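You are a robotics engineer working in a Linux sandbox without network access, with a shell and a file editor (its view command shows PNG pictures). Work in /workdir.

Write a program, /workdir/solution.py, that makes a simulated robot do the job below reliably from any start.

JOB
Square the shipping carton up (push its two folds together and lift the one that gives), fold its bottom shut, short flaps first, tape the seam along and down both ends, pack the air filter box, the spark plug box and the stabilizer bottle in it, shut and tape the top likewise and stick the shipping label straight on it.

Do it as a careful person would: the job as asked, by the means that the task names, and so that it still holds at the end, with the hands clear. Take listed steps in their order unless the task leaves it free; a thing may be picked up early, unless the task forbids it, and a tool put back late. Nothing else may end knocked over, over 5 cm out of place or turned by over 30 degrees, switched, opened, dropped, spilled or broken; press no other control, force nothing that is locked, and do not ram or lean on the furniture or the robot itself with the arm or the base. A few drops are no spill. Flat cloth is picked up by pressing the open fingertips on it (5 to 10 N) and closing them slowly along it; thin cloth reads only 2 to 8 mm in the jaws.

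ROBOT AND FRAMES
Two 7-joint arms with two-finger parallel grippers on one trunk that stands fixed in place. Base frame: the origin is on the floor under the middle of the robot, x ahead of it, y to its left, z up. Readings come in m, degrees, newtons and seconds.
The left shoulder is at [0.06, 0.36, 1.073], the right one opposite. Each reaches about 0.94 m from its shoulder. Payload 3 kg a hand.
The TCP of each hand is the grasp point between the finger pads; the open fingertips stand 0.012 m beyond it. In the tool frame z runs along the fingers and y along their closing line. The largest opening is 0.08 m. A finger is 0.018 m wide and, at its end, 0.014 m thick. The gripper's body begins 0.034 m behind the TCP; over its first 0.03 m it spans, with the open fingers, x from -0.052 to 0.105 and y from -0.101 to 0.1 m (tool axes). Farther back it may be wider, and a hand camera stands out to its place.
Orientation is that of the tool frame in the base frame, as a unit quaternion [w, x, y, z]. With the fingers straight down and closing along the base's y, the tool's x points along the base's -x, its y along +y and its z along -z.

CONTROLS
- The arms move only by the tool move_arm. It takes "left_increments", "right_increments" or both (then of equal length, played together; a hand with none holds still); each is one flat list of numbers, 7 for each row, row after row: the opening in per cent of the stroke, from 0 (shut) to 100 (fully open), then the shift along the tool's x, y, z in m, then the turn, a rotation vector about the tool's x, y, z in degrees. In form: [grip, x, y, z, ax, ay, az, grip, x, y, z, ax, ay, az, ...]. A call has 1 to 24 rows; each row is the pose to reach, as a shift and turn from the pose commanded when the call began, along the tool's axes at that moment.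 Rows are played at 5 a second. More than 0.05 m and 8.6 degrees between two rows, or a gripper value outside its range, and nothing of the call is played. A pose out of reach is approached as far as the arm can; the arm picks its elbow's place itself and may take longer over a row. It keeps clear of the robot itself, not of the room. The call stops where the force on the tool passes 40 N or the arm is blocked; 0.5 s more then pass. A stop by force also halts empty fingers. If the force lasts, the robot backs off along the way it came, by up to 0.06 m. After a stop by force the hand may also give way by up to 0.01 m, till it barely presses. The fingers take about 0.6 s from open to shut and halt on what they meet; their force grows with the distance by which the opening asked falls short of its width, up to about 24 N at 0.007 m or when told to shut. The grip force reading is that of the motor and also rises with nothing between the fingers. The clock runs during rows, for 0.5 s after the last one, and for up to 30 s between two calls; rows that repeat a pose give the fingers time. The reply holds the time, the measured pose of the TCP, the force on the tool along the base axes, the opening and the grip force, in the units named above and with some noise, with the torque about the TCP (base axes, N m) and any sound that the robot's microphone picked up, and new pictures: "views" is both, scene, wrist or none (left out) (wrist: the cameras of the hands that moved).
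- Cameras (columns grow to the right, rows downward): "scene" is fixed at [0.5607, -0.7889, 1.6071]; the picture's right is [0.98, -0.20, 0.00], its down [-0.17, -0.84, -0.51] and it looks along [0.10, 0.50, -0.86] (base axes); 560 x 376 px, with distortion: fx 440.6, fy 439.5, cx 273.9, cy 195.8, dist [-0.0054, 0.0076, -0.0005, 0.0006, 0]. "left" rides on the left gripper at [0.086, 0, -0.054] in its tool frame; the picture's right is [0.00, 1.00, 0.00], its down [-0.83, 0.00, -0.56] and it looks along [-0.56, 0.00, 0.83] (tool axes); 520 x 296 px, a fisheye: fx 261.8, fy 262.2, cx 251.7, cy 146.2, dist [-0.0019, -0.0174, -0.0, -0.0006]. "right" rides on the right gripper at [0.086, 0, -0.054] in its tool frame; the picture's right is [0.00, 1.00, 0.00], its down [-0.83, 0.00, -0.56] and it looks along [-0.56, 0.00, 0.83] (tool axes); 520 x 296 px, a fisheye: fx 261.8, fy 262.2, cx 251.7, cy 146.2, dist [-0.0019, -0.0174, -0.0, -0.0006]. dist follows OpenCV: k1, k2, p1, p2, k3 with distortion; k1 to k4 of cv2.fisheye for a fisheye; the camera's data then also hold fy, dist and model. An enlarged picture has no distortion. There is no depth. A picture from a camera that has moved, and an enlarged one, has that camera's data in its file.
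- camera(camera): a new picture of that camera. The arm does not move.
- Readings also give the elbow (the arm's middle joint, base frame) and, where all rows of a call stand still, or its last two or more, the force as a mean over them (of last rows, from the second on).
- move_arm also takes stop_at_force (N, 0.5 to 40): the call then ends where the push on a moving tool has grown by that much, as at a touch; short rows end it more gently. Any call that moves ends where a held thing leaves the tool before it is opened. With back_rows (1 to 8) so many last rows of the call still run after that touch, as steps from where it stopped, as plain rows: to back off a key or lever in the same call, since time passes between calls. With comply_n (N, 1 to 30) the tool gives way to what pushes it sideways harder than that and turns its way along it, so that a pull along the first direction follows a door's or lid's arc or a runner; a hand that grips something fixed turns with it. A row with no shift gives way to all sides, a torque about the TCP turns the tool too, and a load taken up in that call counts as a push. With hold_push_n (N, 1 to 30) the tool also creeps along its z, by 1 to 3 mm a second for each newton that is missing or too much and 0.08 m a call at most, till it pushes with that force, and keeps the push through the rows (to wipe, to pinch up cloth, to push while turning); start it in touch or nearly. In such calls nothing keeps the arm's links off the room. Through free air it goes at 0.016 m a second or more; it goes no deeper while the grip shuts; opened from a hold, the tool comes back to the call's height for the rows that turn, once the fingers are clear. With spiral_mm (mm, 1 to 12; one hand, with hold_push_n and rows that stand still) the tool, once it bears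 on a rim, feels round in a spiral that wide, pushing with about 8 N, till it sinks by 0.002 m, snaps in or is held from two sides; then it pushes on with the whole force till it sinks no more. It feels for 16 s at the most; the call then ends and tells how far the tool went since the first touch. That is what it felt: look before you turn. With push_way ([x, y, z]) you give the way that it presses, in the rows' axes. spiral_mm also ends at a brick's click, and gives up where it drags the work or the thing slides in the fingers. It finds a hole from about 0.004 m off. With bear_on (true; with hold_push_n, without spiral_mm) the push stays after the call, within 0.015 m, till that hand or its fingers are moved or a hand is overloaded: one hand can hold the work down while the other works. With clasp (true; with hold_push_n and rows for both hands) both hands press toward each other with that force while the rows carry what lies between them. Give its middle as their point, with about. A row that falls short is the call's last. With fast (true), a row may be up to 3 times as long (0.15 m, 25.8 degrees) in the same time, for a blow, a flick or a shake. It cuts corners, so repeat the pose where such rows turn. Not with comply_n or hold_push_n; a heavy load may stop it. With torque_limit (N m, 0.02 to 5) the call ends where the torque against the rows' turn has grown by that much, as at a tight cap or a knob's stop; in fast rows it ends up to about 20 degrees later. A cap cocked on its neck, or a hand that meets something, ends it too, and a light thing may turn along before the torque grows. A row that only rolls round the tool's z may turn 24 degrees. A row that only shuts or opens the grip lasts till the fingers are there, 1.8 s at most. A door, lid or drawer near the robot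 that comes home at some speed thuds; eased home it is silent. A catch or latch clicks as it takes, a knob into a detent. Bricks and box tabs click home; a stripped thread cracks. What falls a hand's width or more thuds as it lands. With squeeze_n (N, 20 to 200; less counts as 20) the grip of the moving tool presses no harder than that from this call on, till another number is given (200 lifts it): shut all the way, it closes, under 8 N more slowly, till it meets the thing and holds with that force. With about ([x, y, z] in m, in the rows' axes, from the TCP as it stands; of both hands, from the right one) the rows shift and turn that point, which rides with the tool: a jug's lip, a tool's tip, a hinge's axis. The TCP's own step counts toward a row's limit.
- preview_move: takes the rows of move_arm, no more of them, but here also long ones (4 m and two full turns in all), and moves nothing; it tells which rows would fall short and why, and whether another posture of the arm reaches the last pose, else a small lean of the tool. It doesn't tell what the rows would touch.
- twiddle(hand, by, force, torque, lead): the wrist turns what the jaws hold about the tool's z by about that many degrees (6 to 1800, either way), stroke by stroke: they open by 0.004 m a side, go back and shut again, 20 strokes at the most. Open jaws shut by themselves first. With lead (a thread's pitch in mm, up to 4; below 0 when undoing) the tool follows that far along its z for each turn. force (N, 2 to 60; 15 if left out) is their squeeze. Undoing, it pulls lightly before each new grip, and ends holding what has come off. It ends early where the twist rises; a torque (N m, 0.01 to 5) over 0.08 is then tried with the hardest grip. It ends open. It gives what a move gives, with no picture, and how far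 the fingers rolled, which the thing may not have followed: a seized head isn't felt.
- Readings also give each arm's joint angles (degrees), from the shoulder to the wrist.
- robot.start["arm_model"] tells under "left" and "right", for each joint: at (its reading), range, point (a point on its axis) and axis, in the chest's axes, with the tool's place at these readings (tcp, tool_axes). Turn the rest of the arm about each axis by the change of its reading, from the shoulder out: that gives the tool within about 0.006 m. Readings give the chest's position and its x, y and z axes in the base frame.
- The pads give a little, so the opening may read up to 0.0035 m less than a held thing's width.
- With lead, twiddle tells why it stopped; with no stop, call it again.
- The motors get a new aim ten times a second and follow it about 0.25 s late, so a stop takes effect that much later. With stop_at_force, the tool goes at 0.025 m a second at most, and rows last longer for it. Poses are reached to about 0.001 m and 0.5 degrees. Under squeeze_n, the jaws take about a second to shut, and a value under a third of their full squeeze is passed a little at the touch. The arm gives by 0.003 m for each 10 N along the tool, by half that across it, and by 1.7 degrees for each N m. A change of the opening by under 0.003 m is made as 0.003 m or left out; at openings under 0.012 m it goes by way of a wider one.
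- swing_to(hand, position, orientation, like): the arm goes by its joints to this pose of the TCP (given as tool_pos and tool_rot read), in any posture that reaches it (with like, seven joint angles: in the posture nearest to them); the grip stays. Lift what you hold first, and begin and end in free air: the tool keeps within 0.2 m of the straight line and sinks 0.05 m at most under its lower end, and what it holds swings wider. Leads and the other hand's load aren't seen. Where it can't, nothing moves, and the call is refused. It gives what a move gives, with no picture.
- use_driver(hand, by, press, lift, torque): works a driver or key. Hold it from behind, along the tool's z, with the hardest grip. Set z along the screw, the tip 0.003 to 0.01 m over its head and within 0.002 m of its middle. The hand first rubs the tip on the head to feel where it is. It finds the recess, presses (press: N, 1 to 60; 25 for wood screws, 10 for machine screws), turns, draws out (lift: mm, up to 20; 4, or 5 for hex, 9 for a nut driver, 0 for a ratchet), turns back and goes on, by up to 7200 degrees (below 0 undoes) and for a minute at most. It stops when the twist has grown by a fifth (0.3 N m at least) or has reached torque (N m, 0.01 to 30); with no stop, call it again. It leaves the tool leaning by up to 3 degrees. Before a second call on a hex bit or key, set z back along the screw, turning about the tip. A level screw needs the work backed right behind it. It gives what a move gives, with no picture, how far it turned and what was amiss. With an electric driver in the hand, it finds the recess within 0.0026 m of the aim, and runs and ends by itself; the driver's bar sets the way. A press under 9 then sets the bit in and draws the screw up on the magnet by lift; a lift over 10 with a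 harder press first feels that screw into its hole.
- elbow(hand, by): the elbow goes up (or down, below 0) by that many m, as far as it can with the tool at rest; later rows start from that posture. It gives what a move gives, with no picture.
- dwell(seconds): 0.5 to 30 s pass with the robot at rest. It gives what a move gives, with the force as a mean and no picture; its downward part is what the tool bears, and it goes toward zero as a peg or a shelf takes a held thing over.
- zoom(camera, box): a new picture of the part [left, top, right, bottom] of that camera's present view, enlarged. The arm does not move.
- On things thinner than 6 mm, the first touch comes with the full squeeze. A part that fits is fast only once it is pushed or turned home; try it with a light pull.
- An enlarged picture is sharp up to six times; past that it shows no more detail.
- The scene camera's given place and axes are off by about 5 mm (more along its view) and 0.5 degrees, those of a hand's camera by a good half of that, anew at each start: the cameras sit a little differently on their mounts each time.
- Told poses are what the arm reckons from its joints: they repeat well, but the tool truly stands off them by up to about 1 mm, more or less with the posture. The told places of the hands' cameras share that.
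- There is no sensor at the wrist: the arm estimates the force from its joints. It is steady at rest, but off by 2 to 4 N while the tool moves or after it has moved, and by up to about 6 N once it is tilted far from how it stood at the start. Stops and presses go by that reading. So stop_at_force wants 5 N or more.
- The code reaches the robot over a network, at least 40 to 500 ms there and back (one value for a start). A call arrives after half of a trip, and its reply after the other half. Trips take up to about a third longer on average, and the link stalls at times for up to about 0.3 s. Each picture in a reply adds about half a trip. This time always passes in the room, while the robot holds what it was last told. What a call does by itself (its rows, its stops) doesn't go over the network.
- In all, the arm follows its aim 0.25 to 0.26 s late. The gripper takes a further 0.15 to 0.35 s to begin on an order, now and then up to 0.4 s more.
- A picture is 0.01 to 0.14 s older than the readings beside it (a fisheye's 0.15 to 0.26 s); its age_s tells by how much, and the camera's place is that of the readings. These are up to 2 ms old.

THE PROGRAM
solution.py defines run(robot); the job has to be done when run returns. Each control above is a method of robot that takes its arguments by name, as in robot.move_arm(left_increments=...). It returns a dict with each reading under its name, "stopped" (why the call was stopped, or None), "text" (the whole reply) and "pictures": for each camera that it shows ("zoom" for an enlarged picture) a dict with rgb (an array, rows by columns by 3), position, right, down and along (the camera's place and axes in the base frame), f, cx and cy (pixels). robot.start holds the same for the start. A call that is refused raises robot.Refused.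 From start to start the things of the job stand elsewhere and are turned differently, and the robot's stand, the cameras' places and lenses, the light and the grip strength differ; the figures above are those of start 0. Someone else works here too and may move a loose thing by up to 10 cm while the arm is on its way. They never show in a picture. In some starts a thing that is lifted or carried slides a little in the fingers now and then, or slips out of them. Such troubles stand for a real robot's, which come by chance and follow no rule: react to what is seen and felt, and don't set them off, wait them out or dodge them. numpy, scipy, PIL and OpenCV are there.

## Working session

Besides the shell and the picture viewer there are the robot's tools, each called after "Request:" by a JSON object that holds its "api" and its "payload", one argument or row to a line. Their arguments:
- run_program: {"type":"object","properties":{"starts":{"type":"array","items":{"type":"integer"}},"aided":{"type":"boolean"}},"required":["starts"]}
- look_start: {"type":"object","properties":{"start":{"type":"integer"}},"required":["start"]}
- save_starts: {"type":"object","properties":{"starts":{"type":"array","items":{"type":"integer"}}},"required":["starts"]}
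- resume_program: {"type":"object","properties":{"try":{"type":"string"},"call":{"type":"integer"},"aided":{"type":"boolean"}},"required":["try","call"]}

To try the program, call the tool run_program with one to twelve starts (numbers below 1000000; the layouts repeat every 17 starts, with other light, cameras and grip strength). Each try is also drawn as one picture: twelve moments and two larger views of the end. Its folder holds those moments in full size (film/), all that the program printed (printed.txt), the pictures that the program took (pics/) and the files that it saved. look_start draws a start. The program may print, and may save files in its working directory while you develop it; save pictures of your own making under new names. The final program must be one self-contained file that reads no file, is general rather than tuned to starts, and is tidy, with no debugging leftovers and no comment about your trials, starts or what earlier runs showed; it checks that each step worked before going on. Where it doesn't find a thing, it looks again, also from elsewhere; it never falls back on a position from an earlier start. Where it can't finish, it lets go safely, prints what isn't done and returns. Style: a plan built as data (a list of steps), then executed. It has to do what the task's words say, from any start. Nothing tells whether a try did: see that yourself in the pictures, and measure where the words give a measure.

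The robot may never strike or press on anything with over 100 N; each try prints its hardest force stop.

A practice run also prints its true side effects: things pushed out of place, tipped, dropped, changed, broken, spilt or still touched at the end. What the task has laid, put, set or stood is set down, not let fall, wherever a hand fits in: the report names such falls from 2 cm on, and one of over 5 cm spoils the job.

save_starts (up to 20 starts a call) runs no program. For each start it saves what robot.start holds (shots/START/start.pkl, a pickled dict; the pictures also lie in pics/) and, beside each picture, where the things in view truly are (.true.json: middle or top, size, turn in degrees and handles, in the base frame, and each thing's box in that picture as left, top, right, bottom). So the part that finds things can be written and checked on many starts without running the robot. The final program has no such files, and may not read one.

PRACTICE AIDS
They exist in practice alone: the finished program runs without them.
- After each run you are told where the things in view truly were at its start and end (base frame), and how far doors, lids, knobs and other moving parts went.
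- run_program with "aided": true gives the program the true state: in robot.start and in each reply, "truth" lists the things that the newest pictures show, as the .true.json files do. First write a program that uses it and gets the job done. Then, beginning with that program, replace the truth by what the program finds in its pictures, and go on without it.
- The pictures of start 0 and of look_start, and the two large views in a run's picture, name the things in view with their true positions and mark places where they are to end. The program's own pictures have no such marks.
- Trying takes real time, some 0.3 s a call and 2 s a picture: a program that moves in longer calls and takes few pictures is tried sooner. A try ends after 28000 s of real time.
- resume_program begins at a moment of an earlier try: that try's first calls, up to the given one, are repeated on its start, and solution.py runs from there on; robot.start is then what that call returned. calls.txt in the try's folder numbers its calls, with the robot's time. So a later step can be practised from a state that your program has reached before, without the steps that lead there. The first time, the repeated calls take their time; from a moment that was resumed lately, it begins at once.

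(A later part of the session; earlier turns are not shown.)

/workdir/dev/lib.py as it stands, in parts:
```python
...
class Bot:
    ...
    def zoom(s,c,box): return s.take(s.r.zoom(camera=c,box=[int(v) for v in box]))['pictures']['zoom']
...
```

```bash
cd /workdir; python3 - <<'E'
import glob,json,numpy as np
for f in sorted(glob.glob('runs/00*/pics/*zoom.json')):
    d=json.load(open(f)); print(f, np.round(d['position'],2), np.round(d['along'],2), round(d['f']))
E
```

```text
runs/002_start0/pics/001_zoom.json [ 0.56 -0.79  1.61] [ 0.1   0.5  -0.86] 1178
runs/002_start0/pics/002_zoom.json [ 0.56 -0.79  1.61] [ 0.1   0.5  -0.86] 1500
runs/002_start0/pics/003_zoom.json [ 0.56 -0.79  1.61] [ 0.1   0.5  -0.86] 1269
runs/002_start0/pics/004_zoom.json [ 0.56 -0.79  1.61] [ 0.1   0.5  -0.86] 1649
runs/002_start0/pics/005_zoom.json [ 0.56 -0.79  1.61] [ 0.1   0.5  -0.86] 1542
runs/002_start0/pics/006_zoom.json [ 0.56 -0.79  1.61] [ 0.1   0.5  -0.86] 2062
runs/002_start0/pics/007_zoom.json [ 0.56 -0.79  1.61] [ 0.1   0.5  -0.86] 785
runs/002_start0/pics/008_zoom.json [ 0.42 -0.45  1.15] [ 0.56  0.   -0.83] 813
runs/003_start16/pics/002_zoom.json [ 0.6  -0.27  1.  ] [ 0.81 -0.   -0.59] 434
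runs/003_start16/pics/005_zoom.json [ 0.65 -0.7   1.  ] [ 0.56  0.   -0.83] 434
runs/003_start16/pics/007_zoom.json [ 0.69 -0.7   1.02] [ 0.52  0.   -0.85] 434
runs/003_start16/pics/009_zoom.json [ 0.69 -0.54  0.95] [ 0.19 -0.53 -0.83] 434
runs/003_start16/pics/012_zoom.json [ 0.68 -0.87  0.95] [ 0.28  0.49 -0.83] 434
runs/003_start16/pics/016_zoom.json [ 0.61 -0.91  1.38] [ 0.13  0.77 -0.63] 1179
runs/003_start16/pics/018_zoom.json [ 0.61 -0.91  1.38] [ 0.13  0.77 -0.63] 1179
```

```bash
cd /workdir && ls && ls src dev && wc -l src/*.py dev/*.py
```

```text
build.py
dev
pics
runs
shots
solution.py
src
start0
v
dev:
__pycache__
dbg.py
geo.py
kin.py
lay.py
lib.py
mont.py
off.py
ops.py
ortho.py
scan.py

src:
a_base.py
c_arm.py
d_carton.py
  100 src/a_base.py
  331 src/c_arm.py
  110 src/d_carton.py
   31 dev/dbg.py
   47 dev/geo.py
   34 dev/kin.py
   26 dev/lay.py
  134 dev/lib.py
   13 dev/mont.py
   12 dev/off.py
  129 dev/ops.py
   16 dev/ortho.py
   23 dev/scan.py
 1006 total
```

```bash
cd /workdir && cat src/a_base.py src/c_arm.py
```

```text
"""Set up a shipping carton, pack it, tape it shut and label it, with two arms."""
import itertools
from collections import namedtuple

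import cv2
import numpy as np
from scipy.optimize import least_squares
from scipy.spatial.transform import Rotation

X, Y, Z = np.eye(3)
HANDS = ("left", "right")
TABLE = 0.74


class Trouble(Exception):
    """A step did not go as it should."""


# ---------------------------------------------------------------- geometry

Pose = namedtuple("Pose", "p R grip", defaults=[None])
Box = namedtuple("Box", "c R half")


def unit(v):
    return np.asarray(v, float) / np.linalg.norm(v)


def cos_sin(degrees):
    return np.cos(np.radians(degrees)), np.sin(np.radians(degrees))


def blend(u, v, degrees):
    """The direction u, leant toward v by so many degrees."""
    c, s = cos_sin(degrees)
    return u * c + v * s


def heading(degrees):
    return blend(X, Y, degrees)


def bearing(v):
    return float(np.degrees(np.arctan2(v[1], v[0])))


def wrap(degrees, period=360):
    return (degrees + period / 2) % period - period / 2


def from_vector(v):
    return cv2.Rodrigues(np.asarray(v, float))[0]


def to_vector(R):
    return Rotation.from_matrix(R).as_rotvec()


def rot(axis, degrees):
    return from_vector(unit(axis) * np.radians(degrees))


def angle_between(A, B):
    return float(np.degrees(np.arccos(np.clip((np.trace(A.T @ B) - 1) / 2, -1, 1))))


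def aim(z, x):
    """The tool frame with the fingers along z and the camera on the side of x."""
    z = unit(z)
    x = unit(x - z * (x @ z))
    return np.column_stack([x, np.cross(z, x), z])


def level(yaw):
    return np.column_stack([heading(yaw), heading(yaw + 90), Z])


def shifted(pose, by):
    return pose._replace(p=pose.p + by)


def backed(pose, distance):
    return shifted(pose, -distance * pose.R[:, 2])


def gripping(pose, grip):
    return pose._replace(grip=grip)


def at_height(p, z):
    return np.array([p[0], p[1], z])


def distance_to(box, points):
    """Signed distance of each point from a box."""
    d = np.abs((points - box.c) @ box.R) - box.half
    return np.linalg.norm(np.maximum(d, 0), axis=-1) + np.minimum(d.max(-1), 0)


DOWN = aim(-Z, -X)


# ---------------------------------------------------------------- the arms

class Arm:
    """Kinematics of one arm, to foresee whether it can follow a path."""

    def __init__(self, start, hand):
        model = start["arm_model"][hand]
        chest = np.array(start["chest position"])
        self.zero = np.array(model["at"], float)
        self.low, self.high = np.array(model["range"], float).T
        self.points = np.array(model["point"]) + chest
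        self.axes = np.array([unit(a) for a in model["axis"]])
        self.tcp = np.array(model["tcp"]) + chest
        self.tool = np.array(model["tool_axes"]).T
        self.shoulder = self.points[1]

    def forward(self, q):
        R, t, points, axes = np.eye(3), np.zeros(3), [], []
        for p, a, turn in zip(self.points, self.axes, np.radians(q - self.zero)):
            points.append(R @ p + t)
            axes.append(R @ a)
            R = R @ from_vector(a * turn)
            t = points[-1] - R @ p
        return R @ self.tcp + t, R @ self.tool, np.array(points), np.array(axes)

    def solve(self, pose, q, rounds=20):
        """Joint angles for a pose, reached from q, and how far they miss it."""
        middle, half = (self.high + self.low) / 2, (self.high - self.low) / 2
        for i in range(rounds + 1):
            p, R, points, axes = self.forward(q)
            miss = np.r_[pose.p - p, 0.3 * cv2.Rodrigues(pose.R @ R.T)[0].ravel()]
            if i == rounds or (i > 2 and miss @ miss < 1e-7):
                return q, np.linalg.norm(miss)
            J = np.vstack([np.cross(axes, p - points).T, 0.3 * axes.T])
            u = (q - middle) / half
            weighted = J.T / (1 + (25 * np.maximum(np.abs(u) - 0.8, 0)) ** 2)[:, None]
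            inverse = weighted @ np.linalg.inv(J @ weighted + 1e-4 * np.eye(6))
            away = -0.15 * u ** 7
            step = inverse @ (miss - J @ away) + away
            step *= min(1, 0.25 / (np.abs(step).max() + 1e-9))
            q = np.clip(q + np.degrees(step), self.low + 1, self.high - 1)

    def room(self, q):
        """Degrees left to the nearest joint limit or to the outstretched elbow."""
        return min((q - self.low).min(), (self.high - q).min(), q[3] - 35)

    def follow(self, poses, q):
        """The postures along a path, or None where the arm would fall short."""
        postures = []
        for pose in poses:
            q, miss = self.solve(pose, q)
            if miss > 0.002:
                return None
            postures.append(q)
        return postures

    def postures(self, pose):
        """Some different ways to stand at a pose, with the elbow up."""
        found = []
        azimuth = bearing(pose.p - self.shoulder)
        for swivel, roll in itertools.product((0, 50, -50), (-150, -45, 60)):
            seed = np.array([azimuth - swivel, 45, swivel, 100, 0, 70, roll], float)
            q, miss = self.solve(pose, seed, 60)
            if miss < 0.002 and all(np.abs(q - other).max() > 15 for other in found):
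                found.append(q)
        return found

    def links(self, q):
        """Centres of balls of 6 cm radius that stand for the forearm and the wrist."""
        p, R, points, _ = self.forward(q)
        return np.vstack([np.linspace(points[3], points[5], 5), p - 0.2 * R[:, 2]])


def slab(front, back, pitch):
    """Points on the skin between two rectangles, each (x0, x1, y0, y1, z)."""
    points = []
    layers = int(abs(back[4] - front[4]) / pitch) + 2
    for k, (x0, x1, y0, y1, z) in enumerate(np.linspace(front, back, layers)):
        xs = np.linspace(x0, x1, int((x1 - x0) / pitch) + 2)
        ys = np.linspace(y0, y1, int((y1 - y0) / pitch) + 2)
        points += [(x, y, z) for x in xs for y in ys
                   if k in (0, layers - 1) or x in (x0, x1) or y in (y0, y1)]
    return np.array(points)


FINGERTIP = np.array([0.009, 0, 0.0123])
FINGER = np.vstack([
    slab((-.009, .009, 0, .014, .0123), (-.009, .009, 0, .014, -.006), 0.01),
    slab((-.009, .009, .008, .014, -.006), (-.0105, .0105, .012, .026, -.024), 0.01),
    slab((-.0105, .0105, .012, .026, -.03), (-.0105, .0105, .012, .026, -.034), 0.02)])
HOUSING = np.vstack([
    slab((-.016, .016, -.096, .096, -.034), (-.021, .021, -.102, .102, -.05), 0.017),
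    slab((-.021, .021, -.102, .102, -.062), (-.027, .027, -.1, .1, -.12), 0.02),
    slab((-.052, -.028, -.022, .022, -.042), (-.052, -.028, -.022, .022, -.085), 0.02),
    slab((-.013, .013, -.013, .013, .013), (-.013, .013, -.013, .013, -.013), 0.015)
    @ rot(Y, -34).T + [.093, 0, -.065],
    np.linspace([.03, 0, -.092], [.08, 0, -.07], 5),
    [0.047 * heading(a) - h * Z for a in range(0, 360, 30) for h in (.125, .145, .17)]])


def half_gap(grip):
    return grip * 0.0004


def grip_for(gap):
    return float(np.clip(gap / 0.0008, 0, 100))


def fingers(grip):
    finger = FINGER + half_gap(grip) * Y
    return np.vstack([finger, finger * [1, -1, 1]])


def placed(points, pose):
    return points @ pose.R.T + pose.p


def hand_shape(grip):
    return np.vstack([HOUSING, fingers(grip)])


def clearance(points, boxes):
    """The least distance of the points from the boxes."""
    points = np.reshape(points, (-1, 3))
    return min([distance_to(box, points).min() for box in boxes], default=1.0)


def between(a, b, step, turn):
    """How many rows it takes from one pose to the next."""
    rows = max(np.linalg.norm(b.p - a.p) / step, angle_between(a.R, b.R) / turn)
    return max(1, int(np.ceil(rows - 1e-3)))


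def interpolate(a, b, rows):
    turn = to_vector(a.R.T @ b.R)
    return [Pose(a.p + (b.p - a.p) * f, a.R @ from_vector(turn * f), b.grip)
            for f in np.arange(1, rows + 1) / rows]


def densify(path, step=0.04, turn=10):
    dense = list(path[:1])
    for a, b in zip(path, path[1:]):
        dense += interpolate(a, b, between(a, b, step, turn))
    return dense


def tilt_and_twist(R):
    """A tool frame as a tilt out of the plumb (a rotation vector) and a twist about it."""
    axis = np.cross(-Z, R[:, 2])
    tilt = axis / (np.linalg.norm(axis) + 1e-12) * np.arccos(np.clip(-R[2, 2], -1, 1))
    return tilt, bearing(from_vector(-tilt) @ R[:, 0])


def glide(a, b, long_way):
    """Poses from a to b with the fingers kept downward, twisting the short or the long way."""
    (tilt0, twist0), (tilt1, twist1) = tilt_and_twist(a.R), tilt_and_twist(b.R)
    twist = wrap(twist1 - twist0)
    if long_way:
        twist -= 360 * np.sign(twist)
    turn = np.hypot(twist, np.degrees(np.linalg.norm(tilt1 - tilt0)))
    rows = int(max(np.linalg.norm(b.p - a.p) / 0.04, turn / 7.5)) + 1
    return [Pose(a.p + (b.p - a.p) * f,
                 from_vector(tilt0 + (tilt1 - tilt0) * f) @ aim(-Z, heading(twist0 + twist * f)), b.grip)
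            for f in np.arange(1, rows + 1) / rows]


class Rig:
    """The robot, moved by poses in the base frame."""

    def __init__(self, robot):
        self.robot = robot
        self.reading = dict(robot.start)
        self.arms = {hand: Arm(robot.start, hand) for hand in HANDS}
        self.told = {hand: self.pose(hand)._replace(grip=grip_for(self.gap(hand))) for hand in HANDS}
        self.load = {hand: np.zeros((0, 3)) for hand in HANDS}
        self.heard = ""

    def call(self, control, **arguments):
        try:
            reply = getattr(self.robot, control)(**arguments)
        except self.robot.Refused as refusal:
            raise Trouble(f"{control} was refused: {refusal}") from None
        self.reading.update(reply)
        self.heard += "".join(line for line in reply["text"].splitlines() if line.startswith("heard"))
        return reply

    def pose(self, hand):
        w, x, y, z = self.reading[hand + "_tool_rot"]
        return Pose(np.array(self.reading[hand + "_tool_pos"]), Rotation.from_quat([x, y, z, w]).as_matrix())

    def force(self, hand):
        return np.array(self.reading[hand + "_ft_force"])

    def gap(self, hand):
        return self.reading[hand + "_finger_gap"]

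    def joints(self, hand):
        return np.array(self.reading[hand + "_joint angles"], float)

    def miss(self, hand):
        """How far the tool stands from where it was told to, in m and in degrees."""
        told, pose = self.told[hand], self.pose(hand)
        return np.linalg.norm(pose.p - told.p), angle_between(pose.R, told.R)

    def settle(self, hand):
        self.told[hand] = self.pose(hand)._replace(grip=self.told[hand].grip)

    def dwell(self, seconds):
        self.call("dwell", seconds=seconds)

    def play(self, rows, **options):
        """Play rows of poses; True where a touch that was asked for ended them."""
        count = len(next(iter(rows.values())))
        size = -(-count // -(-count // 24))
        for first in range(0, count, size):
            arguments = {}
            for hand, poses in rows.items():
                p, R, _ = self.told[hand]
                arguments[hand + "_increments"] = [
                    float(v) for row in poses[first:first + size]
                    for v in (row.grip, *R.T @ (row.p - p), *np.degrees(to_vector(R.T @ row.R)))]
            stopped = self.call("move_arm", views="none", **arguments, **options)["stopped"]
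            short = []
            for hand, poses in rows.items():
                self.told[hand] = poses[first:first + size][-1]
                distance, angle = self.miss(hand)
                if stopped or distance > 0.03 or angle > 8:
                    self.settle(hand)
                    short.append(hand)
            if stopped and "stop_at_force" in options:
                return True
            if short:
                raise Trouble(f"the {' and '.join(short)} arm stopped short ({stopped or 'out of reach'})")
        return False

    def move(self, left=None, right=None, step=0.018, turn=8, hold=1, **options):
        """Move one hand or both in step through waypoints, at so many m and degrees a row."""
        paths = {hand: [path] if isinstance(path, Pose) else list(path)
                 for hand, path in zip(HANDS, (left, right)) if path is not None}
        rows = {hand: [self.told[hand]] for hand in paths}
        for i in range(max(map(len, paths.values()))):
            goals = {hand: path[min(i, len(path) - 1)] for hand, path in paths.items()}
            count = max(between(rows[hand][-1], goal, step, turn) for hand, goal in goals.items())
            for hand, goal in goals.items():
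                last = rows[hand][-1]
                rows[hand] += interpolate(last, goal if goal.grip is not None else gripping(goal, last.grip), count)
        return self.play({hand: r[1:] + r[-1:] * hold for hand, r in rows.items()}, **options)

    def set_grip(self, grip, *hands):
        self.move(**{hand: gripping(self.told[hand], grip) for hand in hands}, hold=4)

    def outline(self, hand, pose):
        return placed(np.vstack([hand_shape(pose.grip), self.load[hand]]), pose)

    def other_hand(self, hand):
        """Boxes round the other hand and its wrist."""
        p, R, _ = self.told[HANDS[hand == "left"]]
        return [Box(p - 0.06 * R[:, 2], R, np.array([0.05, 0.12, 0.09])),
                Box(p - 0.07 * R[:, 2] + 0.06 * R[:, 0], R, np.array([0.07, 0.035, 0.05])),
                Box(p - 0.22 * R[:, 2], R, np.array([0.08, 0.08, 0.08]))]

    def ease(self, hand, poses, q, boxes):
        """Degrees of room that the arm keeps along poses; negative if it cannot follow them."""
        arm = self.arms[hand]
        postures = arm.follow(poses, q)
        if postures is None:
            return -1
        links = np.vstack([arm.links(q) for q in postures[::2]])
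        if min(clearance(links, boxes), links[:, 2].min() - TABLE) < 0.055:
            return -1
        return min(arm.room(q) for q in postures[len(postures) // 8:])

    def routes(self, hand, goal, boxes):
        """Free ways to a goal, up, across and down: the lowest for either sense of twist."""
        here = self.told[hand]
        boxes = boxes + self.other_hand(hand)
        ends = min(clearance(self.outline(hand, gripping(pose, goal.grip)), boxes) for pose in (here, goal))
        for long_way in (False, True):
            for z in np.arange(min(here.p[2], goal.p[2]), 1.22, 0.03):
                a, b = (Pose(at_height(pose.p, max(z, pose.p[2])), pose.R, goal.grip) for pose in (here, goal))
                across = glide(a, b, long_way)
                points = np.vstack([self.outline(hand, pose) for pose in [a] + across])
                if clearance(points, boxes) > min(0.025, ends - 0.002) and points[:, 2].min() > TABLE + 0.02:
                    yield [gripping(a, here.grip)] + across + [goal]
                    break

    def travel(self, hand, goal, boxes, then=()):
        """Go to a goal clear of the boxes, in a posture in which the arm can go on through `then`."""
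        goal = goal if goal.grip is not None else gripping(goal, self.told[hand].grip)
        after = densify([goal, *then])
        routes = list(self.routes(hand, goal, boxes))
        best, room = None, 0
        for route in routes:
            ease = self.ease(hand, densify([self.told[hand]] + route) + after, self.joints(hand), boxes)
            if ease > room + 4 * (best is not None):
                best, room = route, ease
            if room > 12:
                break
        if room < 6:
            best = self.swing(hand, goal, after, boxes, room) or best
        if best is None:
            raise Trouble(f"the {hand} arm finds no way to {np.round(goal.p, 2)}")
        near = backed(gripping(best[-1]._replace(R=DOWN), goal.grip), min(0.04, best[-2].p[2] - goal.p[2]))
        self.move(**{hand: best[:-1] + [goal._replace(p=near.p)] + interpolate(goal._replace(p=near.p), goal, 3)},
                  step=0.045, turn=8.4)
        distance, angle = self.miss(hand)
        if distance > 0.002 or angle > 0.8:
            self.settle(hand)
            self.move(**{hand: goal})
            if self.miss(hand)[0] > 0.005:
                raise Trouble(f"the {hand} arm does not reach {np.round(goal.p, 2)}")

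    def swing(self, hand, goal, after, boxes, to_beat):
        """Change to a better posture high over the table; gives the way from there to the goal."""
        here, arm = self.told[hand], self.arms[hand]
        inward = unit(at_height(arm.shoulder - goal.p, 0))
        high = Pose(at_height(goal.p + 0.08 * inward, max(1.1, goal.p[2])), goal.R, goal.grip)
        rest = [high, goal._replace(p=at_height(goal.p, max(1.0, goal.p[2]))), goal]
        options = [(self.ease(hand, densify(rest) + after, q, boxes), tuple(q)) for q in arm.postures(high)]
        room, q = max(options, default=(-1, None))
        if room <= to_beat + 2:
            return None
        inward = unit(at_height(arm.shoulder - here.p, 0))
        self.move(**{hand: [here._replace(p=at_height(here.p, max(1.0, here.p[2]))),
                            here._replace(p=at_height(here.p + 0.05 * inward, max(1.1, here.p[2])))]}, step=0.04)
        x, y, z, w = map(float, Rotation.from_matrix(high.R).as_quat())
        self.call("swing_to", hand=hand, position=high.p.tolist(), orientation=[w, x, y, z], like=list(map(float, q)))
        self.settle(hand)
        return rest
```

```bash
cd /workdir && cat src/d_carton.py dev/dbg.py dev/off.py; cat /tmp/e.py; cat build.py
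```

```text
# ---------------------------------------------------------------- the carton

CARD = 0.0033
HALF = np.array([0.11, 0.075, 0.0505])
OUTER = HALF + [CARD, CARD, 0.0017]
FLAP = 0.076
TUBE = HALF[2] + FLAP
SHORT, LONG = (0, 1), (2, 3)


class Carton:
    """The squared carton.

    Its axes are a along it, n across it and u toward the end that is being worked on.  `flaps`
    and `far_flaps` hold the angles at that end and at the other one, for the sides -a, +a, -n
    and +n: 0 in line with the wall, 90 shut, below 0 bent outward.
    """

    def __init__(self, c, M, flaps=(0, 0, 0, 0), far_flaps=(0, 0, 0, 0)):
        self.c, self.M = np.array(c, float), M
        self.flaps, self.far_flaps = np.array(flaps, float), np.array(far_flaps, float)
        self.a, self.n, self.u = M.T
        self.yaw = bearing(self.a)

    def posed(self, c, M):
        """The same carton resting on the table over c."""
        below = OUTER[2] if M[2, 2] > 0 and self.far_flaps.min() > 80 else TUBE
        return Carton(at_height(c, TABLE + np.abs(M[2]) @ [*OUTER[:2], below]), M, self.flaps, self.far_flaps)

    def folded(self, which, angles):
        flaps = self.flaps.copy()
        flaps[list(which)] = angles
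        return Carton(self.c, self.M, flaps, self.far_flaps)

    def outward(self, k):
        return (-self.a, self.a, -self.n, self.n)[k]

    def flap(self, k, angle=None, end=1):
        """Middle of the hinge, direction from it to the free edge, and the outer face's normal."""
        if angle is None:
            angle = (self.flaps if end > 0 else self.far_flaps)[k]
        out, up = self.outward(k), end * self.u
        hinge = self.c + HALF[k // 2] * out + (0.0445, HALF[2])[k // 2] * up
        return hinge, blend(up, -out, angle), blend(out, up, angle)

    def panels(self):
        """Boxes for the four walls, the four flaps and the four far flaps."""
        boxes = []
        for k in range(4):
            out = self.outward(k)
            boxes.append(Box(self.c + (HALF[k // 2] + CARD / 2) * out, np.column_stack([self.u, out, np.cross(self.u, out)]),
                             np.array([(0.0445, HALF[2])[k // 2], CARD / 2, HALF[1 - k // 2]])))
        for end, k in itertools.product((1, -1), range(4)):
            hinge, along, normal = self.flap(k, end=end)
            length = (0.078, FLAP)[k // 2]
            boxes.append(Box(hinge + along * length / 2 + normal * CARD / 2,
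                             np.column_stack([along, normal, np.cross(along, normal)]),
                             np.array([length / 2, CARD / 2, HALF[1 - k // 2] - 0.003])))
        return boxes

    def bulk(self):
        """Boxes to steer round."""
        return [Box(self.c, self.M, OUTER)] + self.panels()[4:]


def edge_at(point, R, grip):
    """The pose that puts the fingertips' edge on the camera's side at a point."""
    return Pose(point - R @ FINGERTIP, R, grip)


def pushing(carton, k, angle, radius, lean, camera):
    """The open hand leaning outward, its inmost fingertip corners on a flap's outer face."""
    hinge, along, normal = carton.flap(k, angle)
    out = carton.outward(k)
    R = aim(-blend(Z, out, lean), camera)
    corners = np.array([(x, side * y, z) for side in (-1, 1) if side * R[:, 1] @ out < 0.1
                        for x in (-.009, .009) for y in (0.04, 0.054) for z in (0.0123, 0)]) @ R.T
    heights = corners @ normal
    weights = np.exp((heights.min() - heights) / 0.001)
    spot = weights @ corners / weights.sum()
    return Pose(hinge + radius * along - spot + (CARD + spot @ normal - heights.min()) * normal, R, 100)


def spreading(carton, k, angle):
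    """Fingertips against the inner face of a flap, near its free edge."""
    hinge, along, _ = carton.flap(k, angle)
    out = carton.outward(k)
    return edge_at(hinge + 0.058 * along, aim(-blend(Z, out, 25), out), 60)


def edge_pinch(carton, k, angle, grip, aside=0.0, slant=0):
    """The jaws over the free edge of a long flap, the camera toward -a and slanted that way."""
    hinge, along, normal = carton.flap(k, angle)
    p = hinge + (FLAP - 0.014) * along + CARD / 2 * normal + aside * carton.a
    return Pose(p, aim(-blend(along, -carton.a, slant), -carton.a), grip)


def end_pinch(carton, k, end, angle, radius, slant, grip, depth=0.011):
    """The jaws over the side edge of a long flap, their lowest corner `radius` from its hinge."""
    hinge, along, normal = carton.flap(k, angle)
    c, s = cos_sin(slant)
    p = hinge + (0.107 - depth) * end + (radius + 0.0123 * s + 0.009 * c) * along + CARD / 2 * normal
    return Pose(p, aim(-blend(end, along, slant), along), grip)


def carried(pose, carton, path):
    """The poses of a hand that holds the carton as it goes through the given places."""
    return [Pose(to.c + to.M @ carton.M.T @ (pose.p - carton.c), to.M @ carton.M.T @ pose.R, pose.grip) for to in path]
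np.set_printoptions(precision=4, suppress=True, linewidth=170)
TRUTH={}; FRESH={}
_call=Rig.call
def _take(r):
    t=r.get('truth')
    if t:
        if isinstance(t,dict): t=t.get('things',[])
        FRESH.clear(); FRESH.update({x['name'].replace('shipping carton ',''):x for x in t}); TRUTH.update(FRESH)
def _c(self,control,**a):
    r=_call(self,control,**a); _take(r)
    for l in r['text'].splitlines():
        if l.startswith('heard'): print('   **',l)
    if r.get('stopped'): print('   STOP',r['stopped'],round(self.reading['clock'],1))
    if control=='swing_to': print('   swing',a['hand'],np.round(a['like']),'->',self.joints(a['hand']).round())
    return r
Rig.call=_c
def show(g,tag='',cam=None):
    if cam: g.call('camera',camera=cam)
    o=f"{tag} t={g.reading['clock']:.0f}"
    for h in HANDS: o+=f" | {h[0]} e{np.round((g.pose(h).p-g.told[h].p)*1000)} {g.miss(h)[1]:.1f} F{g.force(h).round(0)} g{g.gap(h)*1000:.1f} q{g.joints(h).round().astype(int)}"
    print(o)
    if cam:
        c,w=FRESH.get('shipping carton'),FRESH.get('back wall')
        print('    ',' '.join(f"{''.join(w[0] for w in n.split())}={t['now']:.0f}" for n,t in sorted(FRESH.items()) if 'now' in t),*([(np.array(c['centre'])+w['centre'])/2,c['yaw'],c['tilt']] if c and w else []))
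def goods(): print('    ',[(k[:3],v['centre'],v['yaw'],v['tilt']) for k,v in FRESH.items() if k[:3] in('air','spa','sta') or k=='shipping label'])
def true_carton(flaps,far,z=0.7922):
    c,w=TRUTH['shipping carton'],TRUTH['back wall']; p=(np.array(c['centre'])+w['centre'])/2; y=c['yaw']
    y=wrap(y,180) if abs(wrap(y,180))<45 else wrap(y+90,180)-90
    return Carton(at_height(p,z),level(y),flaps,far)
def tbox(n):
    t=TRUTH[n]; return Box(np.array(t['centre']),level(t['yaw']),np.array(t['size'])/2)
import glob,pickle,time
exec(''.join(open(f).read() for f in sorted(glob.glob('/workdir/src/[a-z]_*.py'))))
np.set_printoptions(precision=3, suppress=True, linewidth=170)
class Fake:
    class Refused(Exception): pass
    def __init__(s,n): s.start=pickle.load(open(f'/workdir/shots/{n}/start.pkl','rb'))
G=Rig(Fake(14))
def feas(h,poses,boxes=(),q=False):
    d=densify(poses); o=[(round(G.ease(h,d,q0,list(boxes))),tuple(int(v) for v in q0.round())) for q0 in G.arms[h].postures(poses[0])]
    b=max(o,default=(-9,None)); return b if q else b[0]
def clr(poses,boxes): return round(1000*min(clearance(placed(hand_shape(p.grip),p),boxes) for p in densify(poses)))
def low(poses): return round(min(placed(hand_shape(p.grip),p)[:,2].min() for p in densify(poses)),3)
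fixed=[Box(np.array([0.889,0.025,0.7775]),level(-108),np.array([.06,.06,.04]))]
PARK={'left':Pose(np.array([0.5,0.2,1.08]),DOWN,100),'right':Pose(np.array([0.5,-0.5,1.08]),DOWN,100)}
def both(g,K,paths):
    for h in('right','left'): g.travel(h,paths[h][0],K.bulk()+fixed,paths[h][1:])
def see(g,fl):
    g.call('camera',camera='right'); g.call('camera',camera='left'); K=true_carton(fl,(90,)*4); return K
def turn(g,K,k,c,yaw):
    th=K.flaps[k]; P=edge_pinch(K,k,th,0)
    path=carried(P,K,[K.posed(K.c+(c-K.c)*f,level(K.yaw+(yaw-K.yaw)*f)) for f in np.linspace(0,1,11)])
    g.travel('left',PARK['left'],K.bulk()+fixed)
    g.travel('right',backed(gripping(P,50),0.045),K.bulk()+fixed,path); g.move(right=gripping(P,50)); g.set_grip(0,'right')
    g.move(right=[shifted(p,0.002*Z) for p in path]+[path[-1]],turn=6); g.set_grip(40,'right'); g.move(right=backed(g.told['right'],0.05)); show(g,'turned','right')
def run(robot):
    g=Rig(robot); K=Carton([0.67,-0.26,0.7922],level(0),(-43,-43,-47,-47),(90,)*4)
    K=Carton([0.66,-0.2485,0.7922],level(-90),(-43,-43,-14,-17),(90,)*4)
    def S(ths): return {h:[shifted(pushing(K,k,t,np.interp(t,[0,60,135],[.062,.05,.04]),np.interp(t,[-45,0,135],[62,45,25]),-K.n),-0.015*K.n) for t in ths] for k,h in enumerate(HANDS)}
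    g.move(**S([135]),step=0.01); show(g,'135','right'); g.dwell(15)
    w=S([115,100,80,60,30]); g.move(**{h:w[h]+[shifted(w[h][-1],0.04*Z+0.03*K.outward(k))] for k,h in enumerate(HANDS)}); show(g,'free','right')
    K=see(g,(80,80,-14,-17)); turn(g,K,2,np.array([0.68,-0.25,0]),0); K=see(g,K.flaps)
    def L(ths): return {h:[pushing(K,k,t,np.interp(t,[0,76],[.06,.05]),np.interp(t,[-30,0,76],[55,50,40]),K.outward(k)) for t in ths] for k,h in((3,'left'),(2,'right'))}
    both(g,K,L([-28,0,40,84]))
    g.move(**L([-15,0,12]),step=0.01)
    for t in(20,27,34,41,50,65,84):
        g.move(**L([t]),step=0.006); show(g,t,'right')
        if abs(g.force('left')[1])>24: return
    g.dwell(5); w=L([60,40,25]); g.move(**{h:w[h]+[shifted(w[h][-1],0.04*Z+0.04*K.outward(k))] for k,h in((3,'left'),(2,'right'))}); show(g,'free','right'); goods()
import sys,glob
# build.py [dev files...] : concatenates src/*.py (and dev snippets) into solution.py
txt=''.join(open(f).read() for f in sorted(glob.glob('/workdir/src/[a-z]_*.py')))
for f in sys.argv[1:]: txt+='\n\n'+open(f).read()
open('/workdir/solution.py','w').write(txt); compile(txt,'solution.py','exec'); print(txt.count('\n'),'lines')
```

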